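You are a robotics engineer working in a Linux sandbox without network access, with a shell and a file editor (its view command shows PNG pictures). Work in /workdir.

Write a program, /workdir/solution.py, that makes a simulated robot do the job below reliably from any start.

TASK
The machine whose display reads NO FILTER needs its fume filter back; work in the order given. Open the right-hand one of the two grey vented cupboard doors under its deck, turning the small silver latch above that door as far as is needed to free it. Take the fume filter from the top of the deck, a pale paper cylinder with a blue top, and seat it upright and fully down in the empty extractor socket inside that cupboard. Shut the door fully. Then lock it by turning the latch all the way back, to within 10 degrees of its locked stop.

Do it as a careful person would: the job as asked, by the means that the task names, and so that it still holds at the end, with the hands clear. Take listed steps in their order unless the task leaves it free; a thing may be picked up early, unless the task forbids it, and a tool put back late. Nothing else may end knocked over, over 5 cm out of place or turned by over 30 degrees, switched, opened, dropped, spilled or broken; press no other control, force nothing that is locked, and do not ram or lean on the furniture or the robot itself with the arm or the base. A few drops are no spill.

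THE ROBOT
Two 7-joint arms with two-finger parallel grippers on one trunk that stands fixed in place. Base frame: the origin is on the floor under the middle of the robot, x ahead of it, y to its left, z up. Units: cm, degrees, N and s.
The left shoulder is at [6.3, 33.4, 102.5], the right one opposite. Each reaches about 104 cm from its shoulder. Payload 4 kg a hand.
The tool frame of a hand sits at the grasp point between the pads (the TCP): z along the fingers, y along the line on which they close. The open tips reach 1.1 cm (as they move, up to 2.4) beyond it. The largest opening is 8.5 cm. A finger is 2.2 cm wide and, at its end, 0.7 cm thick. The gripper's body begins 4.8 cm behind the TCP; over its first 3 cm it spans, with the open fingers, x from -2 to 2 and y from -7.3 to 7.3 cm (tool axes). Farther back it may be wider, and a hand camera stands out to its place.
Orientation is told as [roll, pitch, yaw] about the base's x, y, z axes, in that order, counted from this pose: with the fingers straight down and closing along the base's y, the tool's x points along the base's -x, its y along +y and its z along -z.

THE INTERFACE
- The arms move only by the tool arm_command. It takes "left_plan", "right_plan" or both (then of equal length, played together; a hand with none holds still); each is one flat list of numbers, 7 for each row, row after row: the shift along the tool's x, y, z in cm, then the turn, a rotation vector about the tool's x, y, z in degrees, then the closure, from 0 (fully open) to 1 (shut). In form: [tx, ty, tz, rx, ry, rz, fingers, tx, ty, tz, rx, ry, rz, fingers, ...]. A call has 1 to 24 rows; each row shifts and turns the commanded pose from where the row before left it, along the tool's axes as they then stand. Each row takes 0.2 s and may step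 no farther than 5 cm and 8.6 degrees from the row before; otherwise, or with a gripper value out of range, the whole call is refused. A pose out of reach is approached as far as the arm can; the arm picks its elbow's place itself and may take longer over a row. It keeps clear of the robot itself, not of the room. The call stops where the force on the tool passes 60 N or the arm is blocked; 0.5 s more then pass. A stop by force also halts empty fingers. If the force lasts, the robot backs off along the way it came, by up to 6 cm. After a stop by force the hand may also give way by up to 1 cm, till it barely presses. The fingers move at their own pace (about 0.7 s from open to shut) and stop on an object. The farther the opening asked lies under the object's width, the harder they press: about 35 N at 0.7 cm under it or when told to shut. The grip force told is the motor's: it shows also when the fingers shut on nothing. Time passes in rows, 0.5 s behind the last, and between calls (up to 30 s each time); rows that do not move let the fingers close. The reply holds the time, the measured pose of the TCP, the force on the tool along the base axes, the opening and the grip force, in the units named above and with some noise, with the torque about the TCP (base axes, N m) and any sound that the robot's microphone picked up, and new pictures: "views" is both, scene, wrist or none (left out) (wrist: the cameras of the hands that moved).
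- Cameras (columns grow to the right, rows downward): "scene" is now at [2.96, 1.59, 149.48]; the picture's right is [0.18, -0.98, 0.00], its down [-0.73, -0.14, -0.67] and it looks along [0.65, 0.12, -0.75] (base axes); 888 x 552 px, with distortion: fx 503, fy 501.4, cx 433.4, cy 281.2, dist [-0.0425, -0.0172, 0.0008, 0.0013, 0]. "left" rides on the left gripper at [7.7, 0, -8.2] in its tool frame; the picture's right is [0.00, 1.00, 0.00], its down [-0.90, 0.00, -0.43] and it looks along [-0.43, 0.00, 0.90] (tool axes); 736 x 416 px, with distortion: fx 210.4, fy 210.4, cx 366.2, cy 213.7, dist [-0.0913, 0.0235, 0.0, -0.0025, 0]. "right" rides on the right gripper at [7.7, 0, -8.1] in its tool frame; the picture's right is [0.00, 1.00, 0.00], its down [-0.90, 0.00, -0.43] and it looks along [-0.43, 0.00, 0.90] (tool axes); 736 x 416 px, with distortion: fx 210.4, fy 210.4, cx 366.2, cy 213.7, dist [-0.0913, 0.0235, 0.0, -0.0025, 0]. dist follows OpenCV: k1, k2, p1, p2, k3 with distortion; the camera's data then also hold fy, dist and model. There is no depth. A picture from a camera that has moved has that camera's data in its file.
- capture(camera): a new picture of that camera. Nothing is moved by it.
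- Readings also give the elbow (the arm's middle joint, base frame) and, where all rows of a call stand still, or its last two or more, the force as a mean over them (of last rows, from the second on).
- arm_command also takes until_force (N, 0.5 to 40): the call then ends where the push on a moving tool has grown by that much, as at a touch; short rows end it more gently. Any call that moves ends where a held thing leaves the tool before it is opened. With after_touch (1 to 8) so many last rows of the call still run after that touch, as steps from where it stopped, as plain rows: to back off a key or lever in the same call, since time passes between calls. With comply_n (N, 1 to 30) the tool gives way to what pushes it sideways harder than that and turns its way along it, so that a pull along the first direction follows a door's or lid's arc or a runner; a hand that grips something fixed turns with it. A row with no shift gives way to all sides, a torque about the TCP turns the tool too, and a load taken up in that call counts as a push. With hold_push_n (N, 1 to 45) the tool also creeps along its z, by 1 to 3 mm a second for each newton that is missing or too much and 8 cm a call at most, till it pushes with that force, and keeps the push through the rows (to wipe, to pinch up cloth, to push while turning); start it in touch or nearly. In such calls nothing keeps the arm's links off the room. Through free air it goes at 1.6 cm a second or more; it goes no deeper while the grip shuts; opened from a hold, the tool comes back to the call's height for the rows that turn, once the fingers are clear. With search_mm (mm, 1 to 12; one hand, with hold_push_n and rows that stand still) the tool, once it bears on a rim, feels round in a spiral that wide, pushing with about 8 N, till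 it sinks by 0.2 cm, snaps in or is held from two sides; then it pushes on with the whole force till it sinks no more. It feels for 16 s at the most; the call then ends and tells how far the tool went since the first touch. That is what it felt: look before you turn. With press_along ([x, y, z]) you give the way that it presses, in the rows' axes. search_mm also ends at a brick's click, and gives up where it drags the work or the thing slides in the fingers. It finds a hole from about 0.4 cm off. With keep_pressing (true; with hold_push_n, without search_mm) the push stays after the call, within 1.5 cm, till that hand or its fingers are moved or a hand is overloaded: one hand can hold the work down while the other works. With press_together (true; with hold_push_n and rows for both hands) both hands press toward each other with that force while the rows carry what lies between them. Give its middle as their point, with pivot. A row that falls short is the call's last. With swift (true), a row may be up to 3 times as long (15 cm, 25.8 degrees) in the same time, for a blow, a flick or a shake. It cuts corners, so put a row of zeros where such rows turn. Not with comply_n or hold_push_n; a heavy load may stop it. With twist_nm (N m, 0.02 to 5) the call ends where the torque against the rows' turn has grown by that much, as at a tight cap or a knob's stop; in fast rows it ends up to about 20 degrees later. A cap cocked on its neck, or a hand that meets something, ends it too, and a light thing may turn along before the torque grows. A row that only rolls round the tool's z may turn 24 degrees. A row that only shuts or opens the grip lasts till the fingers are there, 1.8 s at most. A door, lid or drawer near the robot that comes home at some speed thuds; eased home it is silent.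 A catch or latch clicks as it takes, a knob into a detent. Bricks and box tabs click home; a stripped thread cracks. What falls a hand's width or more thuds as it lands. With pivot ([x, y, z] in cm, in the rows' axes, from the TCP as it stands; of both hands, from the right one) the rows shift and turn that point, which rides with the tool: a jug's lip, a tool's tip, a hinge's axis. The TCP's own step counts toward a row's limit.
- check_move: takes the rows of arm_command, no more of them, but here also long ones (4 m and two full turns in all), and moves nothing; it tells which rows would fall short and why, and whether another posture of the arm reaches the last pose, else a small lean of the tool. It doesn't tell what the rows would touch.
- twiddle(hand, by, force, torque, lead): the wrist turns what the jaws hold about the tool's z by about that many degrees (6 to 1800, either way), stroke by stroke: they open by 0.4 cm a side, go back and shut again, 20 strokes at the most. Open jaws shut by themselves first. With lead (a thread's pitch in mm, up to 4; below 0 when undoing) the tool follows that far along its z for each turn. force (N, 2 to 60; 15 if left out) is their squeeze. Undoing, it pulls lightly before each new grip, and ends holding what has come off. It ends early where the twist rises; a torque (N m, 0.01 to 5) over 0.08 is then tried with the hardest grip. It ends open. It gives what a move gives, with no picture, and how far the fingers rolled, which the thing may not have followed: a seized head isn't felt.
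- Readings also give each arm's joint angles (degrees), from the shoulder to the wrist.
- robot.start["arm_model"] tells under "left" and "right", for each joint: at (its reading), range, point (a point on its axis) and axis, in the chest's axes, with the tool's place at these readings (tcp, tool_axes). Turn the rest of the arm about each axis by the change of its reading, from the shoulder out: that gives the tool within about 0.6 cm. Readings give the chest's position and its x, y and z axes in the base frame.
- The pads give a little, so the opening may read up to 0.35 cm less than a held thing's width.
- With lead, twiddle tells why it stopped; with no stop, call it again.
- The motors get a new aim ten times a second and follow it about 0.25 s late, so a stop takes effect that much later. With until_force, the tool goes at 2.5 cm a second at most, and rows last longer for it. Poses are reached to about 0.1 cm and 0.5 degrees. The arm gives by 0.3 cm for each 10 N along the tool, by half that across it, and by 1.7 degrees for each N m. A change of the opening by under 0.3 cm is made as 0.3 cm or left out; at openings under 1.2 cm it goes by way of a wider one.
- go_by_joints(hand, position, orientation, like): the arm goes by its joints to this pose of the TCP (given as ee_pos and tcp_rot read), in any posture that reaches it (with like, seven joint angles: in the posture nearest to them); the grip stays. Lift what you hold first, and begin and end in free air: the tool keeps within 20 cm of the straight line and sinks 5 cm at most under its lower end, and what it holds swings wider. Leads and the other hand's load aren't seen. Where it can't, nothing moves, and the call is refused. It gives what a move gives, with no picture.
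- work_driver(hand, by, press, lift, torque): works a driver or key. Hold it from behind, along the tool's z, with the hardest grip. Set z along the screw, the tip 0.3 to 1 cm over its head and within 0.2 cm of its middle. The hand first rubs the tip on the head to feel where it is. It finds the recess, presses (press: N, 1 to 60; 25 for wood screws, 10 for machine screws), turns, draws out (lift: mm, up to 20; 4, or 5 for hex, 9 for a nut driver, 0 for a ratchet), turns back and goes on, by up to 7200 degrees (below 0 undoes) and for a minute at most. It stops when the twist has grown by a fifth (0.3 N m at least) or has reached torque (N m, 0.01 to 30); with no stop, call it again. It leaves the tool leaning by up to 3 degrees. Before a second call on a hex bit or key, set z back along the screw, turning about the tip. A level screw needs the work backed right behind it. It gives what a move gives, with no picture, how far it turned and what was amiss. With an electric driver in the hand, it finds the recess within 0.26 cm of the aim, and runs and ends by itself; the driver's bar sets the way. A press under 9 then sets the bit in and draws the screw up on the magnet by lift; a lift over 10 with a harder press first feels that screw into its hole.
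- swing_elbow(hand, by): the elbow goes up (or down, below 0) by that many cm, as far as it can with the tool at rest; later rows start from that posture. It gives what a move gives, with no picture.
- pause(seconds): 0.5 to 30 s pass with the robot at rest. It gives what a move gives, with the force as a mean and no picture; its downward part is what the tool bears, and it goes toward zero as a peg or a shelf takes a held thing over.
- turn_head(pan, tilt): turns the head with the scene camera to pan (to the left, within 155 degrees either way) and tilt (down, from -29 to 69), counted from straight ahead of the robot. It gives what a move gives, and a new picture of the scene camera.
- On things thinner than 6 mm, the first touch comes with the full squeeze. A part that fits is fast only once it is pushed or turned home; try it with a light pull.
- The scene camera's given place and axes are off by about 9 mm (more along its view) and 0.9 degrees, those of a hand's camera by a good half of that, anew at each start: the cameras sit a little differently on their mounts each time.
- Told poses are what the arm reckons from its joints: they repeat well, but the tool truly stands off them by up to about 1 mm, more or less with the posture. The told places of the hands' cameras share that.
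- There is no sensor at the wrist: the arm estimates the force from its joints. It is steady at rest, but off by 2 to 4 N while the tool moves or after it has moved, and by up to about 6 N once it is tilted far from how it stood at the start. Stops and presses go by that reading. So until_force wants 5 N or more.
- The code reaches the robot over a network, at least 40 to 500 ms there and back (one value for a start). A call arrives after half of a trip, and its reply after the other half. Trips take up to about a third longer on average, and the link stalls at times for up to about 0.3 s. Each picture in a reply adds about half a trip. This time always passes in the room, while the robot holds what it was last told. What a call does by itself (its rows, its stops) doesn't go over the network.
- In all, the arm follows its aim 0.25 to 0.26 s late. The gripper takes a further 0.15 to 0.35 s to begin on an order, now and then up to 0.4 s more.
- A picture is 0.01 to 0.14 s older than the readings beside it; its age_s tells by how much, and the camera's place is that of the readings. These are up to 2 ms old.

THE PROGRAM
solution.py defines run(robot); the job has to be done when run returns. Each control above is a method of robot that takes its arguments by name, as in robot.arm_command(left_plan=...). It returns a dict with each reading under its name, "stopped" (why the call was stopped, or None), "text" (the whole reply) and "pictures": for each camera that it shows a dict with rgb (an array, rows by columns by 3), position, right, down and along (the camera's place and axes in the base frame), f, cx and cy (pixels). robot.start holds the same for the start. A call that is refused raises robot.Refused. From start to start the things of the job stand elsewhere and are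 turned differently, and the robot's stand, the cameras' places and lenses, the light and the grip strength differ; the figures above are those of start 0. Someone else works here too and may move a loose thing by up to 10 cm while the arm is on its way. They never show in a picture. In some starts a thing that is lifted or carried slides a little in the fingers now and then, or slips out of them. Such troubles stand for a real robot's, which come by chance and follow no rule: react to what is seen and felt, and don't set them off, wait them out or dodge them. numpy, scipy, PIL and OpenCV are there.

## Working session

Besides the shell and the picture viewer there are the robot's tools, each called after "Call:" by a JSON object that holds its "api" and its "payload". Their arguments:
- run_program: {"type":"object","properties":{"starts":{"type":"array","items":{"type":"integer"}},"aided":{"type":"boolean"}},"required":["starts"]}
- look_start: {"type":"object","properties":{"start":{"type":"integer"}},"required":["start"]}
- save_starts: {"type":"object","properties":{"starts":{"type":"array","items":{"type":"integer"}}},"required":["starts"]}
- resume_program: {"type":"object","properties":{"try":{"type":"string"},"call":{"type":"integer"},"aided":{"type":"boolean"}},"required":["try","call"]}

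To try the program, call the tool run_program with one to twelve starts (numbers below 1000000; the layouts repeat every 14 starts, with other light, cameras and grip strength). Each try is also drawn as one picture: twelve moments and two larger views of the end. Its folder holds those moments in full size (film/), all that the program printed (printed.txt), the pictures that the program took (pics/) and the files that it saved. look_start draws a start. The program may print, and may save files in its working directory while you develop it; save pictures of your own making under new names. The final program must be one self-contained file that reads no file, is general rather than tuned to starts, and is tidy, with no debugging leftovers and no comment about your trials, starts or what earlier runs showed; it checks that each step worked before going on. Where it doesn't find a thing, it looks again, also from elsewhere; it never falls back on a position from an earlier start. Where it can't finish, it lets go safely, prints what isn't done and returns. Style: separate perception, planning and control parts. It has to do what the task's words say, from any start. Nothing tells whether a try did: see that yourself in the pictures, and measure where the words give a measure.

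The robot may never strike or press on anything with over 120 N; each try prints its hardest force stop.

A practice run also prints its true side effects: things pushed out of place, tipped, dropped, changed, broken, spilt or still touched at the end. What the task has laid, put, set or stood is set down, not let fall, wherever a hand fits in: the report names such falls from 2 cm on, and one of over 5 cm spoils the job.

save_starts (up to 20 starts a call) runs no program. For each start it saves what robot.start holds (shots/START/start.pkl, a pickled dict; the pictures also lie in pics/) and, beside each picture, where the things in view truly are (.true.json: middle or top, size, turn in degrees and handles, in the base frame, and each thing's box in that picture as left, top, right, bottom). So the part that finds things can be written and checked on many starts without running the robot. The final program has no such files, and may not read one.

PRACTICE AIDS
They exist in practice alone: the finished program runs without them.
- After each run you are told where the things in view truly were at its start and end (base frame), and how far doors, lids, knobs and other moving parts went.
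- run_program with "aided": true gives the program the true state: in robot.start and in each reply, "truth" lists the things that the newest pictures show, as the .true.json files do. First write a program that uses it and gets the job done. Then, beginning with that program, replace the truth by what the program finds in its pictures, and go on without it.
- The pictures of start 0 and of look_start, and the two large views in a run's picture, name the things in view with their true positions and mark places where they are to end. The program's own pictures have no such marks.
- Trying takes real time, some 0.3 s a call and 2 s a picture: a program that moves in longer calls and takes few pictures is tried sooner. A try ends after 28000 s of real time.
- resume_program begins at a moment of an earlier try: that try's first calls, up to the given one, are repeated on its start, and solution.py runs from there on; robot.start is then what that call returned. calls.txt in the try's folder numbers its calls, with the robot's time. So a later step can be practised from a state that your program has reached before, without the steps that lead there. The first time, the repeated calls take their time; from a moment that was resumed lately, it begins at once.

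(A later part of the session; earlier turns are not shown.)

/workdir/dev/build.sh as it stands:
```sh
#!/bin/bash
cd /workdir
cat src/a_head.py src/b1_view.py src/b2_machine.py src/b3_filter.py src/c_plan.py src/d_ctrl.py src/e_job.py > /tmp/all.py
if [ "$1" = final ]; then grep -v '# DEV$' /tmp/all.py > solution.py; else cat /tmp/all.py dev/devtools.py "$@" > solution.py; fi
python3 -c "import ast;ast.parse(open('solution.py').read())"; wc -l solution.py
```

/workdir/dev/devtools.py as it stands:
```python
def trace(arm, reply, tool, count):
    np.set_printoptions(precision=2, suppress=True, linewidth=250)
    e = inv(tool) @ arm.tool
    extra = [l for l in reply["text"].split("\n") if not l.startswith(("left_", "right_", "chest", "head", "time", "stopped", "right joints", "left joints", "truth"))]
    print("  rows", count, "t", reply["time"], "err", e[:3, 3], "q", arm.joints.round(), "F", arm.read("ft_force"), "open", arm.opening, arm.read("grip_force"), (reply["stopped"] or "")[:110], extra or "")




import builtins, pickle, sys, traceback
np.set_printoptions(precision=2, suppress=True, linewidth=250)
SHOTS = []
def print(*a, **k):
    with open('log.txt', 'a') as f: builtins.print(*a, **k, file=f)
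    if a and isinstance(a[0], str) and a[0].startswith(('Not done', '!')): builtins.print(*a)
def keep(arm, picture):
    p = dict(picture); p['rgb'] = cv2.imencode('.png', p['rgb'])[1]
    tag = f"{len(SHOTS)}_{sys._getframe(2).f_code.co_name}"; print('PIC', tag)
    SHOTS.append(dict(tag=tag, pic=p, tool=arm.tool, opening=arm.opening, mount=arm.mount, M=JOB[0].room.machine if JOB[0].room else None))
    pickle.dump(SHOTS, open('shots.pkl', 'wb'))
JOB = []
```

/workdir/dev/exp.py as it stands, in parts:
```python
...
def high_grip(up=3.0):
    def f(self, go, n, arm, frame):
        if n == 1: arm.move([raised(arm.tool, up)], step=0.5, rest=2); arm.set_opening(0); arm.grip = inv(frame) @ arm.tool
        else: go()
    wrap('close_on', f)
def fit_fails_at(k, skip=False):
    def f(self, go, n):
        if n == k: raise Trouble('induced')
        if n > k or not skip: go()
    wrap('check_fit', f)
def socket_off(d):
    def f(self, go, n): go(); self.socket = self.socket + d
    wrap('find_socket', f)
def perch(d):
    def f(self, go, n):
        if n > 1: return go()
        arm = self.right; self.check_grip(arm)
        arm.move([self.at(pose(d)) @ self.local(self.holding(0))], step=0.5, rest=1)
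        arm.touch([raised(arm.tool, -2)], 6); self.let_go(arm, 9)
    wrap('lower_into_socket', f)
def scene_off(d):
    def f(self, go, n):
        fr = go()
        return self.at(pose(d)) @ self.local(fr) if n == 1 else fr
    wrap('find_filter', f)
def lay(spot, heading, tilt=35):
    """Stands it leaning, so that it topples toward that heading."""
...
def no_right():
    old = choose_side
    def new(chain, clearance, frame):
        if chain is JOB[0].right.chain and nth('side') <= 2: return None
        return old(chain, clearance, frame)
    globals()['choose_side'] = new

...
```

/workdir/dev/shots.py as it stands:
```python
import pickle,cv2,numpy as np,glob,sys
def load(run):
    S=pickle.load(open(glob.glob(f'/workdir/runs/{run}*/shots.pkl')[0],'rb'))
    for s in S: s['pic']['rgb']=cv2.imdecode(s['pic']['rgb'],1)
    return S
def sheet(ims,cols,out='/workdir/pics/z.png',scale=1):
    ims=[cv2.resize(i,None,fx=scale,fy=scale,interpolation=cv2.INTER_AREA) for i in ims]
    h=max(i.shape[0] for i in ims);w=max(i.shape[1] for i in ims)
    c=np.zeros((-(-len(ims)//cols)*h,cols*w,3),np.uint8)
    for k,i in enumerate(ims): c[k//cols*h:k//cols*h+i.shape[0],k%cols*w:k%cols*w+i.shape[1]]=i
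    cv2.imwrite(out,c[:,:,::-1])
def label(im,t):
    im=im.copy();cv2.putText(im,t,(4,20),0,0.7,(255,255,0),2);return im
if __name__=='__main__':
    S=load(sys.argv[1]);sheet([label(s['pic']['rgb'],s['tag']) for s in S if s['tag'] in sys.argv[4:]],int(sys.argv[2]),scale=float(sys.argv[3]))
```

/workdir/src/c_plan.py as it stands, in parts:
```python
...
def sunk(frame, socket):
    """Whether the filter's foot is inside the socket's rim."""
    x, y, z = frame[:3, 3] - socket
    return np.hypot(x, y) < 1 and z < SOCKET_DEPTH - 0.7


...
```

```bash
cd /workdir; sed -i 's/return np.hypot(x, y) < 1 and z < SOCKET_DEPTH - 0.7/return np.hypot(x, y) < FILTER_RADIUS and z < SOCKET_DEPTH - 0.7/' src/c_plan.py
cat > dev/stats.py <<'EOF'
import glob,re,sys,numpy as np
np.set_printoptions(precision=2,suppress=True,linewidth=200)
D={}
def add(k,v): D.setdefault(k,[]).append(v)
num=lambda s:[float(x) for x in re.findall(r'-?\d+\.?\d*(?:e-?\d+)?',s.replace('float64','').replace('float32',''))]
for pat in sys.argv[1:]:
  for d in sorted(glob.glob(f'runs/{pat}*/log.txt')):
    c={};tag=''
    for l in open(d):
        if l.startswith('PIC'): tag=l.split('_',1)[1].strip(); first=True
        k=l.split()[0] if l.strip() else ''
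        if l.startswith('['): k='machine'
        if k in('fin','door','front','socket','screen','machine','pushed','inside','latch','travel') and not l.startswith('socket at'):
            c[k]=c.get(k,0)+1; v=num(l)
            if k=='travel': v=v[1:]
            add(f'{k}{c[k] if k!="travel" else ""}',v)
        if k=='filter' and first: add('filter_'+tag,num(l)[-3:]); first=False
for k,v in D.items():
    n=max(set(map(len,v)),key=[len(x) for x in v].count); a=np.array([x for x in v if len(x)==n])
    if n: print(f'{k:22s}',len(a),'/',len(v),'min',a.min(0),'max',a.max(0))
EOF
python3 dev/stats.py 010 011 012
```

```text
machine1               25 / 25 min [  -0.3    -7.63 -102.88    0.42   -0.04] max [  1.8    5.79 -43.81   1.     1.  ]
screen1                25 / 25 min [7900.   32.    0.  185.   44.] max [9345.   52.   42.  196.   49.]
travel                 225 / 225 min [1.] max [8.9]
front1                 25 / 25 min [-1.78 -1.57 -1.1   1.    0.82] max [1.02 2.83 1.3  1.   1.  ]
front2                 25 / 25 min [-0.05 -0.44 -0.24  1.    0.86] max [0.06 0.1  0.4  1.   1.  ]
fin1                   25 / 25 min [ 0.04  0.   -0.12 20.    0.74] max [ 0.08  0.    0.16 25.    0.96]
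latch1                 25 / 25 min [1.97] max [2.84]
front3                 25 / 25 min [-0.03 -0.13 -0.23  1.    0.88] max [0.04 0.12 0.19 1.   1.  ]
fin2                   25 / 25 min [ 0.    0.   -0.04 84.    0.89] max [ 0.08  0.    0.2  90.    1.  ]
door1                  25 / 25 min [34.4  -0.3   0.66] max [36.3   0.6   0.84]
door2                  25 / 25 min [89.9  -0.2   0.56] max [92.6   0.6   0.75]
socket1                25 / 25 min [-0.18 -0.01 -0.09  0.61  0.75] max [0.59 0.56 0.05 0.86 0.9 ]
socket2                25 / 25 min [-0.43 -0.36 -0.06  0.92  0.93] max [0.08 0.04 0.11 0.98 1.  ]
filter_look_toward     33 / 33 min [0.64 0.7  0.64] max [0.8  0.98 0.84]
filter_take            78 / 78 min [0.76 0.79 0.68] max [0.85 0.99 0.82]
filter_check_grip      155 / 155 min [0.44 0.39 0.47] max [0.83 0.94 0.82]
filter_seated          24 / 24 min [0.7  0.81 0.59] max [0.75 0.89 0.67]
screen2                24 / 24 min [7347.   31.    9.  184.   42.] max [8596.   60.   49.  194.   47.]
door3                  24 / 24 min [90.5  -0.1   0.56] max [92.4   0.5   0.72]
door4                  24 / 24 min [28.1  -0.3   0.76] max [30.1   0.6   0.92]
pushed1                24 / 24 min [-0.22] max [1.71]
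front4                 22 / 22 min [-0.03 -0.12 -0.21  1.    0.87] max [0.04 0.13 0.15 1.   0.99]
fin3                   22 / 22 min [-0.04  0.   -0.08 85.    0.91] max [ 0.04  0.    0.2  89.    1.  ]
latch2                 22 / 22 min [1.91] max [3.]
front5                 22 / 22 min [-0.03 -0.07 -0.21  1.    0.83] max [0.04 0.09 0.2  1.   0.99]
fin4                   22 / 22 min [-0.04  0.   -0.08 -2.    0.58] max [0.04 0.   0.16 3.   0.9 ]
pushed2                2 / 2 min [1.3] max [1.3]
pushed3                2 / 2 min [1.26] max [1.31]
machine2               1 / 1 min [ -0.3    1.06 -45.8    0.9    1.  ] max [ -0.3    1.06 -45.8    0.9    1.  ]
```

```bash
cd /workdir; cat > /tmp/e1.py <<'EOF'
def EXP():
    n = int(os.getcwd().split('start')[-1])
    if n == 25: high_grip(2.5); fit_fails_at(3, True)
    if n == 26: fit_fails_at(4)
    if n == 27: socket_off(np.array([0.7, 0.6, 0]))
    if n == 28: perch((1.2, -1.0, 0))
    if n == 29: scene_off((7, -4, 0))
    if n == 30: lay((-15, 12), 90)
    if n == 31: no_right()
    if n == 32: lay((-10, 6), 0)
EOF
dev/build.sh dev/exp.py /tmp/e1.py
```

```text
1446 solution.py
```

Call:
{"api": "run_program", "payload": {"starts": [25,26,27,28,29,30,31,32]}}

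```text
start 25: the program ran to its end; ended at 229 s after 112 calls; force stops 0; side effects: first filter is still touched; picture: runs/014_start25/film.png
truly, at the start (base frame, cm): first filter cupboard door middle [66.9, 0.2, 43.7], turned to 0.0 degrees (shut 0.0, open 95.0); fume filter middle [61.7, 32.6, 93.0], turned 11.0 degrees; first filter cupboard latch middle [69.6, 0.2, 79.4], turned to 25.0 degrees (shut 0.0, open 90.0); ceramic blank middle [64.8, -42.8, 90.5], turned -45.0 degrees; ceramic blank middle [65.3, -43.2, 90.4], turned -45.0 degrees; ceramic blank middle [65.7, -43.6, 90.4], turned -45.0 degrees; ceramic blank middle [66.1, -44.1, 90.4], turned -45.0 degrees; ceramic blank middle [66.5, -44.6, 90.5], turned -45.0 degrees; ceramic blank middle [67.0, -45.0, 90.5], turned -45.0 degrees; ceramic blank middle [67.4, -45.4, 90.5], turned -45.0 degrees; ceramic blank middle [67.9, -45.8, 90.4], turned -45.0 degrees; first supply cupboard latch middle [45.5, 24.3, 79.1], turned to 0.0 degrees (shut 0.0, open 90.0); ceramic blank middle [68.3, -46.3, 90.5], turned -45.0 degrees; ceramic blank middle [68.8, -46.7, 90.4], turned -45.0 degrees; ceramic blank middle [69.2, -47.1, 90.5], turned -45.0 degrees; ceramic blank middle [69.6, -47.6, 90.4], turned -45.0 degrees
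truly, at the end (base frame, cm): first filter cupboard door middle [40.2, -1.5, 43.7], turned to 90.2 degrees (shut 0.0, open 95.0); fume filter middle [43.9, -18.7, 108.3], turned 108.0 degrees; first extractor socket top [77.1, 7.8, 51.5], turned -45.0 degrees; first filter cupboard latch middle [68.3, 1.5, 82.2], turned to 86.9 degrees (shut 0.0, open 90.0); ceramic blank middle [64.8, -42.8, 90.5], turned -45.0 degrees; ceramic blank middle [65.3, -43.2, 90.4], turned -45.0 degrees; ceramic blank middle [65.7, -43.6, 90.4], turned -45.0 degrees; ceramic blank middle [66.1, -44.1, 90.4], turned -45.0 degrees; ceramic blank middle [66.5, -44.6, 90.5], turned -45.0 degrees; ceramic blank middle [67.0, -45.0, 90.5], turned -45.0 degrees; copper-clad board middle [33.6, 88.0, 93.7], turned 135.0 degrees; ceramic blank middle [67.4, -45.4, 90.5], turned -45.0 degrees; copper-clad board middle [32.9, 88.7, 93.7], turned 135.0 degrees; copper-clad board middle [32.2, 89.4, 93.7], turned 135.0 degrees; ceramic blank middle [67.9, -45.8, 90.4], turned -45.0 degrees; first pattern switch middle [57.0, 78.3, 105.0], turned to 0.0 degrees (shut 0.0, open 60.0)
truly, parts that move: first filter cupboard door turns from 0 (shut) to 95 (open) degrees: 0 at the start, 0 to 90.2 on the way, 90.2 at the end; first filter cupboard latch turns from 0 (shut) to 90 (open) degrees: 25 at the start, 20.1 to 86.9 on the way, 86.9 at the end; first supply cupboard latch turns from 0 (shut) to 90 (open) degrees: 0 at the start, 0 to 0 on the way, 0 at the end; first vacuum switch turns from 0 (shut) to 60 (open) degrees: 0 at the start, 0 to 0 on the way, 0 at the end; first cover switch turns from 0 (shut) to 60 (open) degrees: 0 at the start, 0 to 0 on the way, 0 at the end; first pattern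 switch turns from 0 (shut) to 60 (open) degrees: 0 at the start, 0 to 0 on the way, 0 at the end; first supply cupboard door turns from 0 (shut) to 95 (open) degrees: 0 at the start, 0 to 0 on the way, 0 at the end; first chuck fixture slides from 0 (shut) to 323 (open) mm: 0 at the start, 0 to 0 on the way, 0 at the end
! trouble: induced 156.3
! trouble: the filter has fallen 163.7
! trouble: the filter isn't on the deck 185.1
! trouble: the filter isn't on the deck 189.4
! trouble: the filter isn't on the deck 195.1
! trouble: the filter isn't on the deck 200.8
! trouble: the filter isn't on the deck 206.5
! trouble: the filter isn't on the deck 212.2
! trouble: the filter isn't on the deck 217.9
! trouble: the filter isn't on the deck 223.7
Not done: seat the filter, shut the door, lock the door (the filter isn't on the deck).

start 26: the program ran to its end; ended at 311 s after 143 calls; force stops 0; side effects: none; picture: runs/014_start26/film.png
truly, at the start (base frame, cm): first filter cupboard door middle [66.9, 0.2, 43.7], turned to 0.0 degrees (shut 0.0, open 95.0); fume filter middle [57.1, 34.2, 93.0], turned -50.0 degrees; first filter cupboard latch middle [69.6, 0.2, 79.4], turned to 25.0 degrees (shut 0.0, open 90.0); first supply cupboard latch middle [45.5, 24.3, 79.1], turned to 0.0 degrees (shut 0.0, open 90.0); ceramic blank middle [64.8, -42.8, 90.5], turned -45.0 degrees; ceramic blank middle [65.3, -43.2, 90.4], turned -45.0 degrees; ceramic blank middle [65.7, -43.6, 90.4], turned -45.0 degrees; ceramic blank middle [66.1, -44.1, 90.4], turned -45.0 degrees; ceramic blank middle [66.5, -44.6, 90.5], turned -45.0 degrees; ceramic blank middle [67.0, -45.0, 90.5], turned -45.0 degrees; ceramic blank middle [67.4, -45.4,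 90.5], turned -45.0 degrees; ceramic blank middle [67.9, -45.8, 90.4], turned -45.0 degrees; ceramic blank middle [68.3, -46.3, 90.5], turned -45.0 degrees; ceramic blank middle [68.8, -46.7, 90.4], turned -45.0 degrees; ceramic blank middle [69.2, -47.1, 90.5], turned -45.0 degrees; ceramic blank middle [69.6, -47.6, 90.4], turned -45.0 degrees
truly, at the end (base frame, cm): first filter cupboard door middle [66.9, 0.2, 43.7], turned to -0.0 degrees (shut 0.0, open 95.0); fume filter middle [77.2, 7.9, 58.5], turned -69.0 degrees; first filter cupboard latch middle [70.6, -0.8, 79.1], turned to -0.0 degrees (shut 0.0, open 90.0); ceramic blank middle [64.8, -42.8, 90.5], turned -45.0 degrees; ceramic blank middle [65.3, -43.2, 90.4], turned -45.0 degrees; ceramic blank middle [65.7, -43.6, 90.4], turned -45.0 degrees; ceramic blank middle [66.1, -44.1, 90.4], turned -45.0 degrees; ceramic blank middle [66.5, -44.6, 90.5], turned -45.0 degrees; ceramic blank middle [67.0, -45.0, 90.5], turned -45.0 degrees; ceramic blank middle [67.4, -45.4, 90.5], turned -45.0 degrees; ceramic blank middle [67.9, -45.8, 90.4], turned -45.0 degrees; ceramic blank middle [68.3, -46.3, 90.5], turned -45.0 degrees; ceramic blank middle [68.8, -46.7, 90.4], turned -45.0 degrees; ceramic blank middle [69.2, -47.1, 90.5], turned -45.0 degrees; ceramic blank middle [69.6, -47.6, 90.4], turned -45.0 degrees; first supply cupboard latch middle [45.5, 24.3, 79.1], turned to 0.0 degrees (shut 0.0, open 90.0)
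truly, parts that move: first filter cupboard door turns from 0 (shut) to 95 (open) degrees: 0 at the start, 0 to 91.6 on the way, -0 at the end; first filter cupboard latch turns from 0 (shut) to 90 (open) degrees: 25 at the start, -0 to 89 on the way, -0 at the end; first supply cupboard latch turns from 0 (shut) to 90 (open) degrees: 0 at the start, 0 to 0 on the way, 0 at the end; first vacuum switch turns from 0 (shut) to 60 (open) degrees: 0 at the start, 0 to 0 on the way, 0 at the end; first cover switch turns from 0 (shut) to 60 (open) degrees: 0 at the start, 0 to 0 on the way, 0 at the end; first pattern switch turns from 0 (shut) to 60 (open) degrees: 0 at the start, 0 to 0 on the way, 0 at the end; first stop button slides from 0 (shut) to 5 (open) mm: 0 at the start, 0 to 0 on the way, 0 at the end; first reset button slides from 0 (shut) to 4 (open) mm: -0 at the start, -0 to -0 on the way, -0 at the end
! trouble: induced 159.8

start 27: the program ran to its end; ended at 321 s after 123 calls; force stops 0; side effects: none; picture: runs/014_start27/film.png
truly, at the start (base frame, cm): first filter cupboard door middle [66.9, 0.2, 43.7], turned to 0.0 degrees (shut 0.0, open 95.0); fume filter middle [72.7, 18.7, 93.0], turned -145.0 degrees; first filter cupboard latch middle [69.6, 0.2, 79.4], turned to 25.0 degrees (shut 0.0, open 90.0); ceramic blank middle [64.8, -42.8, 90.5], turned -45.0 degrees; ceramic blank middle [65.3, -43.2, 90.4], turned -45.0 degrees; ceramic blank middle [65.7, -43.6, 90.4], turned -45.0 degrees; ceramic blank middle [66.1, -44.1, 90.4], turned -45.0 degrees; ceramic blank middle [66.5, -44.6, 90.5], turned -45.0 degrees; ceramic blank middle [67.0, -45.0, 90.5], turned -45.0 degrees; ceramic blank middle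 [67.4, -45.4, 90.5], turned -45.0 degrees; ceramic blank middle [67.9, -45.8, 90.4], turned -45.0 degrees; ceramic blank middle [68.3, -46.3, 90.5], turned -45.0 degrees; ceramic blank middle [68.8, -46.7, 90.4], turned -45.0 degrees; ceramic blank middle [69.2, -47.1, 90.5], turned -45.0 degrees; ceramic blank middle [69.6, -47.6, 90.4], turned -45.0 degrees; ceramic blank middle [70.1, -47.9, 90.5], turned -45.0 degrees
truly, at the end (base frame, cm): first filter cupboard door middle [66.9, 0.2, 43.7], turned to -0.0 degrees (shut 0.0, open 95.0); fume filter middle [77.3, 7.8, 58.5], turned -154.0 degrees; first filter cupboard latch middle [70.6, -0.8, 79.1], turned to -0.0 degrees (shut 0.0, open 90.0); ceramic blank middle [64.8, -42.8, 90.5], turned -45.0 degrees; ceramic blank middle [65.3, -43.2, 90.4], turned -45.0 degrees; ceramic blank middle [65.7, -43.6, 90.4], turned -45.0 degrees; ceramic blank middle [66.1, -44.1, 90.4], turned -45.0 degrees; ceramic blank middle [66.5, -44.6, 90.5], turned -45.0 degrees; ceramic blank middle [67.0, -45.0, 90.5], turned -45.0 degrees; ceramic blank middle [67.4, -45.4, 90.5], turned -45.0 degrees; ceramic blank middle [67.9, -45.8, 90.4], turned -45.0 degrees; ceramic blank middle [68.3, -46.3, 90.5], turned -45.0 degrees; ceramic blank middle [68.8, -46.7, 90.4], turned -45.0 degrees; ceramic blank middle [69.2, -47.1, 90.5], turned -45.0 degrees; ceramic blank middle [69.6, -47.6, 90.4], turned -45.0 degrees; first supply cupboard latch middle [45.5, 24.3, 79.1], turned to 0.0 degrees (shut 0.0, open 90.0)
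truly, parts that move: first filter cupboard door turns from 0 (shut) to 95 (open) degrees: 0 at the start, 0 to 90.2 on the way, -0 at the end; first filter cupboard latch turns from 0 (shut) to 90 (open) degrees: 25 at the start, -0 to 87 on the way, -0 at the end; first supply cupboard latch turns from 0 (shut) to 90 (open) degrees: 0 at the start, 0 to 0 on the way, 0 at the end; air dump button slides from 0 (shut) to 4 (open) mm: -0 at the start, -0 to -0 on the way, -0 at the end; first pattern switch turns from 0 (shut) to 60 (open) degrees: 0 at the start, 0 to 0 on the way, 0 at the end; first supply cupboard door turns from 0 (shut) to 95 (open) degrees: 0 at the start, 0 to 0 on the way, 0 at the end; first chuck fixture slides from 0 (shut) to 323 (open) mm: 0 at the start, 0 to 0 on the way, 0 at the end; first pit shutter slides from 200 (shut) to 0 (open) mm: 0 at the start, 0 to 0 on the way, 0 at the end
! on the rim
! on the rim

start 28: the program ran to its end; ended at 262 s after 118 calls; force stops 0; side effects: none; picture: runs/014_start28/film.png
truly, at the start (base frame, cm): first filter cupboard door middle [66.9, 0.2, 43.7], turned to 0.0 degrees (shut 0.0, open 95.0); fume filter middle [80.8, -9.7, 93.0], turned 141.0 degrees; first filter cupboard latch middle [69.6, 0.2, 79.4], turned to 25.0 degrees (shut 0.0, open 90.0); first supply cupboard latch middle [45.5, 24.3, 79.1], turned to 0.0 degrees (shut 0.0, open 90.0); ceramic blank middle [64.8, -42.8, 90.5], turned -45.0 degrees; ceramic blank middle [65.3, -43.2, 90.4], turned -45.0 degrees; ceramic blank middle [65.7, -43.6, 90.4], turned -45.0 degrees; ceramic blank middle [66.1, -44.1, 90.4], turned -45.0 degrees; ceramic blank middle [66.5, -44.6, 90.5], turned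 -45.0 degrees; ceramic blank middle [67.0, -45.0, 90.5], turned -45.0 degrees; ceramic blank middle [67.4, -45.4, 90.5], turned -45.0 degrees; ceramic blank middle [67.9, -45.8, 90.4], turned -45.0 degrees
truly, at the end (base frame, cm): first filter cupboard door middle [66.9, 0.2, 43.7], turned to -0.0 degrees (shut 0.0, open 95.0); fume filter middle [72.9, 23.7, 51.6], turned -135.0 degrees; first filter cupboard latch middle [70.6, -0.8, 79.1], turned to -0.0 degrees (shut 0.0, open 90.0); ceramic blank middle [64.8, -42.8, 90.5], turned -45.0 degrees; ceramic blank middle [65.3, -43.2, 90.4], turned -45.0 degrees; ceramic blank middle [65.7, -43.6, 90.4], turned -45.0 degrees; ceramic blank middle [66.1, -44.1, 90.4], turned -45.0 degrees; ceramic blank middle [66.5, -44.6, 90.5], turned -45.0 degrees; ceramic blank middle [67.0, -45.0, 90.5], turned -45.0 degrees; ceramic blank middle [67.4, -45.4, 90.5], turned -45.0 degrees; ceramic blank middle [67.9, -45.8, 90.4], turned -45.0 degrees; ceramic blank middle [68.3, -46.3, 90.5], turned -45.0 degrees; ceramic blank middle [68.8, -46.7, 90.4], turned -45.0 degrees; ceramic blank middle [69.2, -47.1, 90.5], turned -45.0 degrees; ceramic blank middle [69.6, -47.6, 90.4], turned -45.0 degrees; first supply cupboard latch middle [45.5, 24.3, 79.1], turned to 0.0 degrees (shut 0.0, open 90.0)
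truly, parts that move: first filter cupboard door turns from 0 (shut) to 95 (open) degrees: 0 at the start, 0 to 91.3 on the way, -0 at the end; first filter cupboard latch turns from 0 (shut) to 90 (open) degrees: 25 at the start, -0 to 87 on the way, -0 at the end; first supply cupboard latch turns from 0 (shut) to 90 (open) degrees: 0 at the start, 0 to 0 on the way, 0 at the end; first cover switch turns from 0 (shut) to 60 (open) degrees: 0 at the start, 0 to 0 on the way, 0 at the end; first vacuum switch turns from 0 (shut) to 60 (open) degrees: 0 at the start, 0 to 0 on the way, 0 at the end; first pattern switch turns from 0 (shut) to 60 (open) degrees: 0 at the start, 0 to 0 on the way, 0 at the end; first stop button slides from 0 (shut) to 5 (open) mm: 0 at the start, 0 to 0 on the way, 0 at the end; first reset button slides from 0 (shut) to 4 (open) mm: -0 at the start, -0 to -0 on the way, -0 at the end

start 29: the program ran to its end; ended at 300 s after 120 calls; force stops 0; side effects: none; picture: runs/014_start29/film.png
truly, at the start (base frame, cm): first filter cupboard door middle [74.0, 0.2, 43.7], turned to 0.0 degrees (shut 0.0, open 95.0); fume filter middle [85.7, 21.2, 93.0], turned -173.0 degrees; first filter cupboard latch middle [76.7, 0.2, 79.4], turned to 25.0 degrees (shut 0.0, open 90.0); ceramic blank middle [71.9, -42.8, 90.5], turned -45.0 degrees; ceramic blank middle [72.4, -43.2, 90.4], turned -45.0 degrees; first supply cupboard latch middle [52.6, 24.3, 79.1], turned to 0.0 degrees (shut 0.0, open 90.0); ceramic blank middle [72.8, -43.6, 90.4], turned -45.0 degrees
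truly, at the end (base frame, cm): first filter cupboard door middle [74.0, 0.2, 43.7], turned to -0.0 degrees (shut 0.0, open 95.0); fume filter middle [84.4, 8.0, 58.5], turned -172.0 degrees; first filter cupboard latch middle [77.7, -0.8, 79.1], turned to -0.0 degrees (shut 0.0, open 90.0); ceramic blank middle [71.9, -42.8, 90.5], turned -45.0 degrees; ceramic blank middle [72.4, -43.2, 90.4], turned -45.0 degrees; ceramic blank middle [72.8, -43.6, 90.4], turned -45.0 degrees; ceramic blank middle [73.2, -44.1, 90.4], turned -45.0 degrees; ceramic blank middle [73.6, -44.6, 90.5], turned -45.0 degrees; ceramic blank middle [74.1, -45.0, 90.5], turned -45.0 degrees; ceramic blank middle [74.5, -45.4, 90.5], turned -45.0 degrees; ceramic blank middle [75.0, -45.8, 90.4], turned -45.0 degrees; ceramic blank middle [75.3, -46.3, 90.5], turned -45.0 degrees; ceramic blank middle [75.8, -46.7, 90.4], turned -45.0 degrees; ceramic blank middle [76.3, -47.1, 90.5], turned -45.0 degrees; ceramic blank middle [76.6, -47.6, 90.4], turned -45.0 degrees; first supply cupboard latch middle [52.6, 24.3, 79.1], turned to 0.0 degrees (shut 0.0, open 90.0)
truly, parts that move: first filter cupboard door turns from 0 (shut) to 95 (open) degrees: 0 at the start, 0 to 90.4 on the way, -0 at the end; first filter cupboard latch turns from 0 (shut) to 90 (open) degrees: 25 at the start, -0 to 86.7 on the way, -0 at the end; first supply cupboard latch turns from 0 (shut) to 90 (open) degrees: 0 at the start, 0 to 0 on the way, 0 at the end; first supply cupboard door turns from 0 (shut) to 95 (open) degrees: 0 at the start, 0 to 0 on the way, 0 at the end; first chuck fixture slides from 0 (shut) to 323 (open) mm: 0 at the start, 0 to 0 on the way, 0 at the end; first pit shutter slides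 from 200 (shut) to 0 (open) mm: 0 at the start, 0 to 0 on the way, 0 at the end; first hood door turns from 0 (shut) to 110 (open) degrees: 0 at the start, 0 to 0 on the way, 0 at the end; first stop button slides from 0 (shut) to 5 (open) mm: 0 at the start, 0 to 0 on the way, 0 at the end
! trouble: the filter isn't where it was 147.4

start 30: the program ran to its end; ended at 229 s after 104 calls; force stops 0; side effects: first filter on the floor; picture: runs/014_start30/film.png
truly, at the start (base frame, cm): first filter cupboard door middle [66.9, 7.2, 43.7], turned to 0.0 degrees (shut 0.0, open 95.0); fume filter middle [58.1, 37.5, 93.0], turned -46.0 degrees; first filter cupboard latch middle [69.6, 7.3, 79.4], turned to 25.0 degrees (shut 0.0, open 90.0); first supply cupboard latch middle [45.5, 31.4, 79.1], turned to 0.0 degrees (shut 0.0, open 90.0); ceramic blank middle [64.8, -35.7, 90.5], turned -45.0 degrees
truly, at the end (base frame, cm): first filter cupboard door middle [40.1, 5.7, 43.7], turned to 90.9 degrees (shut 0.0, open 95.0); fume filter middle [51.6, 2.2, 3.2], turned -47.0 degrees; first extractor socket top [77.1, 14.9, 51.5], turned -45.0 degrees; first filter cupboard latch middle [68.3, 8.6, 82.2], turned to 87.1 degrees (shut 0.0, open 90.0); first pattern switch middle [57.0, 85.4, 105.0], turned to 0.0 degrees (shut 0.0, open 60.0); ceramic blank middle [64.8, -35.7, 90.5], turned -45.0 degrees
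truly, parts that move: first filter cupboard door turns from 0 (shut) to 95 (open) degrees: 0 at the start, 0 to 90.9 on the way, 90.9 at the end; first filter cupboard latch turns from 0 (shut) to 90 (open) degrees: 25 at the start, 22.1 to 87.1 on the way, 87.1 at the end; first supply cupboard latch turns from 0 (shut) to 90 (open) degrees: 0 at the start, 0 to 0 on the way, 0 at the end; first cover switch turns from 0 (shut) to 60 (open) degrees: 0 at the start, 0 to 0 on the way, 0 at the end; first vacuum switch turns from 0 (shut) to 60 (open) degrees: 0 at the start, 0 to 0 on the way, 0 at the end; first pattern switch turns from 0 (shut) to 60 (open) degrees: 0 at the start, 0 to 0 on the way, 0 at the end; first supply cupboard door turns from 0 (shut) to 95 (open) degrees: 0 at the start, 0 to 0 on the way, 0 at the end; first chuck fixture slides from 0 (shut) to 323 (open) mm: 0 at the start, 0 to 0 on the way, 0 at the end
! trouble: induced topple 170.4
! trouble: the filter isn't on the deck 189.6
! trouble: the filter isn't on the deck 189.6
! trouble: the filter isn't on the deck 189.6
! trouble: the filter isn't on the deck 189.6
! trouble: the filter isn't on the deck 189.6
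! trouble: the filter isn't on the deck 189.6
! trouble: the filter isn't on the deck 189.6
! trouble: the filter isn't on the deck 189.6
! trouble: the filter isn't on the deck 189.6
Not done: seat the filter, shut the door, lock the door (the filter isn't on the deck).

start 31: the program ran to its end; ended at 340 s after 141 calls; force stops 0; side effects: none; picture: runs/014_start31/film.png
truly, at the start (base frame, cm): first filter cupboard door middle [70.4, 3.7, 43.7], turned to 0.0 degrees (shut 0.0, open 95.0); fume filter middle [73.4, 15.9, 93.0], turned -104.0 degrees; first filter cupboard latch middle [73.1, 3.7, 79.4], turned to 25.0 degrees (shut 0.0, open 90.0); first supply cupboard latch middle [49.0, 27.8, 79.1], turned to 0.0 degrees (shut 0.0, open 90.0)
truly, at the end (base frame, cm): first filter cupboard door middle [70.4, 3.7, 43.7], turned to -0.0 degrees (shut 0.0, open 95.0); fume filter middle [80.6, 11.4, 58.5], turned -89.0 degrees; first filter cupboard latch middle [74.1, 2.7, 79.1], turned to -0.0 degrees (shut 0.0, open 90.0); ceramic blank middle [68.4, -39.3, 90.5], turned -45.0 degrees; ceramic blank middle [68.8, -39.7, 90.4], turned -45.0 degrees; ceramic blank middle [69.3, -40.1, 90.4], turned -45.0 degrees; ceramic blank middle [69.7, -40.5, 90.4], turned -45.0 degrees; ceramic blank middle [70.1, -41.0, 90.5], turned -45.0 degrees; ceramic blank middle [70.5, -41.4, 90.5], turned -45.0 degrees; ceramic blank middle [71.0, -41.9, 90.5], turned -45.0 degrees; ceramic blank middle [71.4, -42.3, 90.4], turned -45.0 degrees; ceramic blank middle [71.8, -42.8, 90.5], turned -45.0 degrees; ceramic blank middle [72.3, -43.1, 90.4], turned -45.0 degrees; ceramic blank middle [72.7, -43.6, 90.5], turned -45.0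 degrees; ceramic blank middle [73.1, -44.0, 90.4], turned -45.0 degrees; first supply cupboard latch middle [49.0, 27.8, 79.1], turned to 0.0 degrees (shut 0.0, open 90.0)
truly, parts that move: first filter cupboard door turns from 0 (shut) to 95 (open) degrees: 0 at the start, 0 to 91.3 on the way, -0 at the end; first filter cupboard latch turns from 0 (shut) to 90 (open) degrees: 25 at the start, -0 to 87 on the way, -0 at the end; first supply cupboard latch turns from 0 (shut) to 90 (open) degrees: 0 at the start, 0 to 0 on the way, 0 at the end; first supply cupboard door turns from 0 (shut) to 95 (open) degrees: 0 at the start, 0 to 0 on the way, 0 at the end; first chuck fixture slides from 0 (shut) to 323 (open) mm: 0 at the start, 0 to 0 on the way, 0 at the end; first pattern switch turns from 0 (shut) to 60 (open) degrees: 0 at the start, 0 to 0 on the way, 0 at the end; first vacuum switch turns from 0 (shut) to 60 (open) degrees: 0 at the start, 0 to 0 on the way, 0 at the end; first mains switch turns from 0 (shut) to 90 (open) degrees: 90 at the start, 90 to 90 on the way, 90 at the end

start 32: the program ran to its end; ended at 205 s after 84 calls; force stops 0; side effects: none; picture: runs/014_start32/film.png
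truly, at the start (base frame, cm): first filter cupboard door middle [66.9, 14.3, 43.7], turned to 0.0 degrees (shut 0.0, open 95.0); fume filter middle [64.2, 21.1, 93.0], turned -16.0 degrees; first filter cupboard latch middle [69.6, 14.3, 79.4], turned to 25.0 degrees (shut 0.0, open 90.0); ceramic blank middle [64.8, -28.7, 90.5], turned -45.0 degrees; ceramic blank middle [65.3, -29.1, 90.4], turned -45.0 degrees; ceramic blank middle [65.7, -29.5, 90.4], turned -45.0 degrees; ceramic blank middle [66.1, -29.9, 90.4], turned -45.0 degrees; ceramic blank middle [66.5, -30.4, 90.5], turned -45.0 degrees; ceramic blank middle [67.0, -30.8, 90.5], turned -45.0 degrees; ceramic blank middle [67.4, -31.3, 90.5], turned -45.0 degrees; ceramic blank middle [67.9, -31.7, 90.4], turned -45.0 degrees; ceramic blank middle [68.3, -32.1, 90.5], turned -45.0 degrees; ceramic blank middle [68.7, -32.5, 90.4], turned -45.0 degrees; ceramic blank middle [69.2, -33.0, 90.5], turned -45.0 degrees; ceramic blank middle [69.6, -33.4, 90.4], turned -45.0 degrees; ceramic blank middle [70.1, -33.8, 90.5], turned -45.0 degrees
truly, at the end (base frame, cm): first filter cupboard door middle [40.0, 12.9, 43.7], turned to 91.1 degrees (shut 0.0, open 95.0); fume filter middle [71.7, 28.3, 89.2], turned -46.0 degrees; first extractor socket top [77.1, 22.0, 51.5], turned -45.0 degrees; first filter cupboard latch middle [68.3, 15.7, 82.2], turned to 86.6 degrees (shut 0.0, open 90.0); ceramic blank middle [64.8, -28.7, 90.5], turned -45.0 degrees; ceramic blank middle [65.3, -29.1, 90.4], turned -45.0 degrees; ceramic blank middle [65.7, -29.5, 90.4], turned -45.0 degrees; ceramic blank middle [66.1, -29.9, 90.4], turned -45.0 degrees; ceramic blank middle [66.5, -30.4, 90.5], turned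 -45.0 degrees; ceramic blank middle [67.0, -30.8, 90.5], turned -45.0 degrees; ceramic blank middle [67.4, -31.3, 90.5], turned -45.0 degrees; ceramic blank middle [67.9, -31.7, 90.4], turned -45.0 degrees; ceramic blank middle [68.3, -32.1, 90.5], turned -45.0 degrees; ceramic blank middle [68.7, -32.5, 90.4], turned -45.0 degrees; ceramic blank middle [69.2, -33.0, 90.5], turned -45.0 degrees; ceramic blank middle [69.6, -33.4, 90.4], turned -45.0 degrees
truly, parts that move: first filter cupboard door turns from 0 (shut) to 95 (open) degrees: 0 at the start, 0 to 91.1 on the way, 91.1 at the end; first filter cupboard latch turns from 0 (shut) to 90 (open) degrees: 25 at the start, 22 to 86.6 on the way, 86.6 at the end; air dump button slides from 0 (shut) to 4 (open) mm: -0 at the start, -0 to -0 on the way, -0 at the end; laser off button slides from 0 (shut) to 4 (open) mm: -0 at the start, -0 to -0 on the way, -0 at the end; first supply cupboard latch turns from 0 (shut) to 90 (open) degrees: 0 at the start, 0 to 0 on the way, 0 at the end; first supply cupboard door turns from 0 (shut) to 95 (open) degrees: 0 at the start, 0 to 0 on the way, 0 at the end; first chuck fixture slides from 0 (shut) to 323 (open) mm: 0 at the start, 0 to 0 on the way, 0 at the end; first pit shutter slides from 200 (shut) to 0 (open) mm: 0 at the start, 0 to 0 on the way, 0 at the end
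! trouble: induced topple 169.7
! trouble: neither hand can take the filter 187.0
! trouble: neither hand can take the filter 187.0
! trouble: neither hand can take the filter 187.0
! trouble: neither hand can take the filter 187.0
! trouble: neither hand can take the filter 187.0
! trouble: neither hand can take the filter 187.0
! trouble: neither hand can take the filter 187.0
! trouble: neither hand can take the filter 187.0
! trouble: neither hand can take the filter 187.0
Not done: seat the filter, shut the door, lock the door (neither hand can take the filter).
```

```bash
cd /workdir; grep -A22 "^! trouble: induced" runs/014_start25/log.txt | cut -c1-230; echo ----; grep -B14 -A3 "^inside" runs/014_start28/log.txt | cut -c1-230; echo ---; grep -A14 "^! trouble: induced" runs/014_start32/log.txt | cut -c1-230; grep "^PIC" runs/014_start28/log.txt | tr '\n' ' '
```

```text
! trouble: induced 156.3
travel 1 13.0
  joints t 158.0 [-60.   0.   0.  70.   0. 100. 145.] off 17.5
STEP seat_filter
  rows 6 t 159.8 err [ 0.13 -0.05 -0.01] q [ 25.  95.   2.  95.  10. -85.  -1.] F [-2.1  0.2 -0.1] open 6.11 24.2  
PIC 14_look_inside
   filter [  2.41   4.97   3.06 -27.03  24.58  -0.  ] 0.17 0.19 -0.0
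  rows 5 t 162.1 err [-0.06  0.09 -0.  ] q [ 24.  94.   4. 105.  12. -95.   0.] F [-2.7  1.4 -1.6] open 6.11 23.7  
PIC 15_look_inside
   filter [  0.12   5.96   2.75 -29.17  17.28  -0.  ] 0.18 0.21 0.0
  rows 2 t 163.7 err [-0.02 -0.06  0.  ] q [  24.   97.    5.  109.   12. -102.    1.] F [-2.5  0.  -0.7] open 6.11 23.9  
PIC 16_look_toward
screen 7993 (54, 30, 188, 45)
inside None asks True
! trouble: the filter has fallen 163.7
travel 1 13.0
  joints t 166.7 [-60.   0.   0.  70.   0. 100. 145.] off 17.5
STEP seat_filter
PIC 17_look_toward
   filter [-1.13 -2.52 -0.  ] 0.21 0.23 -0.01
travel 3 4.4
  joints t 177.2 [ 10.  75.  -4. 108.  16. -38.  40.] off 0.5
  joints t 181.1 [ -5.  49. -31.  99.  14.  25.  93.] off 1.7
----
grip [-0.08  0.2   6.6 ] pitch 14.3 foot [-1.58 13.16 55.45] lean 0.2
  rows 5 t 164.1 err [0.02 0.02 0.03] q [ 22.  94.  -6.  68.  13. -57.   1.] F [ 1.4  0.3 -3.7] open 6.16 20.3  
  rows 9 t 166.6 err [ 0.74 -0.03 -0.16] q [ 22.  96.  -6.  66.  13. -57.   1.] F [ 0.8  0.3 -0.7] open 6.16 19.6 stopped in row 9 (right hand): the force on the tool changed by as much as was asked; the commanded pose now l 
  rows 4 t 168.6 err [-0.07  0.04 -0.03] q [ 22.  96.  -6.  66.  14. -57.   1.] F [ 0.8  0.1 -1.8] open 8.52 0.0  
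  rows 11 t 171.4 err [ 0.09 -0.05  0.  ] q [ 20.  94.  -5.  85.  14. -73.   5.] F [ 2.3  0.6 -2.9] open 8.52 0.1  
  rows 5 t 173.0 err [-0.01  0.02 -0.05] q [ 20.  95.  -5.  96.  13. -84.   8.] F [ 0.9  0.  -1.3] open 8.52 0.0  
PIC 17_look_inside
   filter [-2.68  6.72  2.25 -1.66 -1.18  0.  ] 0.12 0.44 -0.0
  rows 5 t 175.2 err [ 0.02 -0.02 -0.06] q [ 18.  94.  -4. 106.  15. -93.   9.] F [ 2.2  0.1 -1.4] open 8.52 0.0  
PIC 18_look_inside
   filter [-5.84  4.45  3.19  3.35 -2.49  0.  ] 0.1 0.44 0.01
  rows 2 t 176.8 err [0.04 0.04 0.08] q [  17.   97.   -2.  109.   17. -100.   10.] F [ 2.2  0.6 -1.5] open 8.52 0.1  
PIC 19_look_toward
screen 7738 (40, 28, 189, 46)
inside None asks False
STEP shut_door
  rows 4 t 180.4 err [-0.04 -0.07 -0.07] q [  17.   98.   -3.  109.   17. -100.   10.] F [ 2.2  0.4 -2.4] open 6.04 0.1  
travel 3 4.3
---
! trouble: induced topple 169.7
STEP seat_filter
PIC 13_look_toward
   filter [-0.89 -2.42  0.  ] 0.23 0.3 -0.01
  rows 2 t 172.3 err [-0.1   0.02 -0.02] q [46. 47.  5. 46. -3. 47.  1.] F [-0.4  0.5 -1.3] open 8.52 0.1  
travel 3 4.5
  joints t 180.4 [ 30.  34. -11.  55.   2.  62.  49.] off 0.7
  joints t 183.9 [ 12.  23. -29.  65.   8.  80. 100.] off 0.7
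  joints t 187.0 [ -4.  18. -42.  72.  12.  94. 144.] off 0.9
PIC 14_look_toward
   filter [-1.63 -2.01  0.  ] 0.26 0.31 -0.13
   filter [ -2.68  -1.89 133.8 ] 0.58 0.79 0.59
   filter [-0.8  -2.26  0.  ] 0.23 0.24 -0.01
! trouble: neither hand can take the filter 187.0
STEP seat_filter
PIC 0_find_machine PIC 1_find_latch PIC 2_look_at_latch PIC 3_look_at_latch PIC 4_look_at_door PIC 5_look_at_door PIC 6_find_socket PIC 7_find_socket PIC 8_look_toward PIC 9_take PIC 10_take PIC 11_close_on PIC 12_check_grip PIC 13_check_grip PIC 14_check_grip PIC 15_check_grip PIC 16_check_grip PIC 17_look_inside PIC 18_look_inside PIC 19_look_toward PIC 20_look_at_door PIC 21_look_at_door PIC 22_look_at_latch PIC 23_look_at_latch 
```

```bash
cd /workdir; python3 dev/shots.py 014_start28 2 0.8 17_look_inside 19_look_toward; cp pics/z.png pics/z1.png; grep "^PIC" runs/014_start32/log.txt | tr '\n' ' '; python3 dev/shots.py 014_start32 2 0.8 13_look_toward 14_look_toward; python3 -c "
import cv2,numpy as np
a=cv2.imread('pics/z1.png');b=cv2.imread('pics/z.png');cv2.imwrite('pics/z.png',np.vstack([a,b]))"; grep -h "joints t" runs/01[24]_*/log.txt | grep "\[-60" | awk '{print $NF}' | sort -n | uniq -c | tr '\n' ';'
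```

```text
PIC 0_find_machine PIC 1_find_latch PIC 2_look_at_latch PIC 3_look_at_latch PIC 4_look_at_door PIC 5_look_at_door PIC 6_find_socket PIC 7_find_socket PIC 8_look_toward PIC 9_take PIC 10_take PIC 11_close_on PIC 12_check_grip PIC 13_look_toward PIC 14_look_toward PIC 15_look_toward PIC 16_look_toward PIC 17_look_toward PIC 18_look_toward PIC 19_look_toward PIC 20_look_toward PIC 21_look_toward PIC 22_look_toward       1 1.5;      1 2.4;      1 2.6;      1 3.3;      1 4.2;      1 4.9;      1 5.5;      1 6.0;      1 6.4;      1 7.6;      1 8.5;      1 9.8;      1 11.8;      1 12.0;      1 14.8;      1 17.4;     10 17.5;      1 19.0;      1 23.1;      1 24.2;      1 24.3;      1 25.5;      1 28.3;
```

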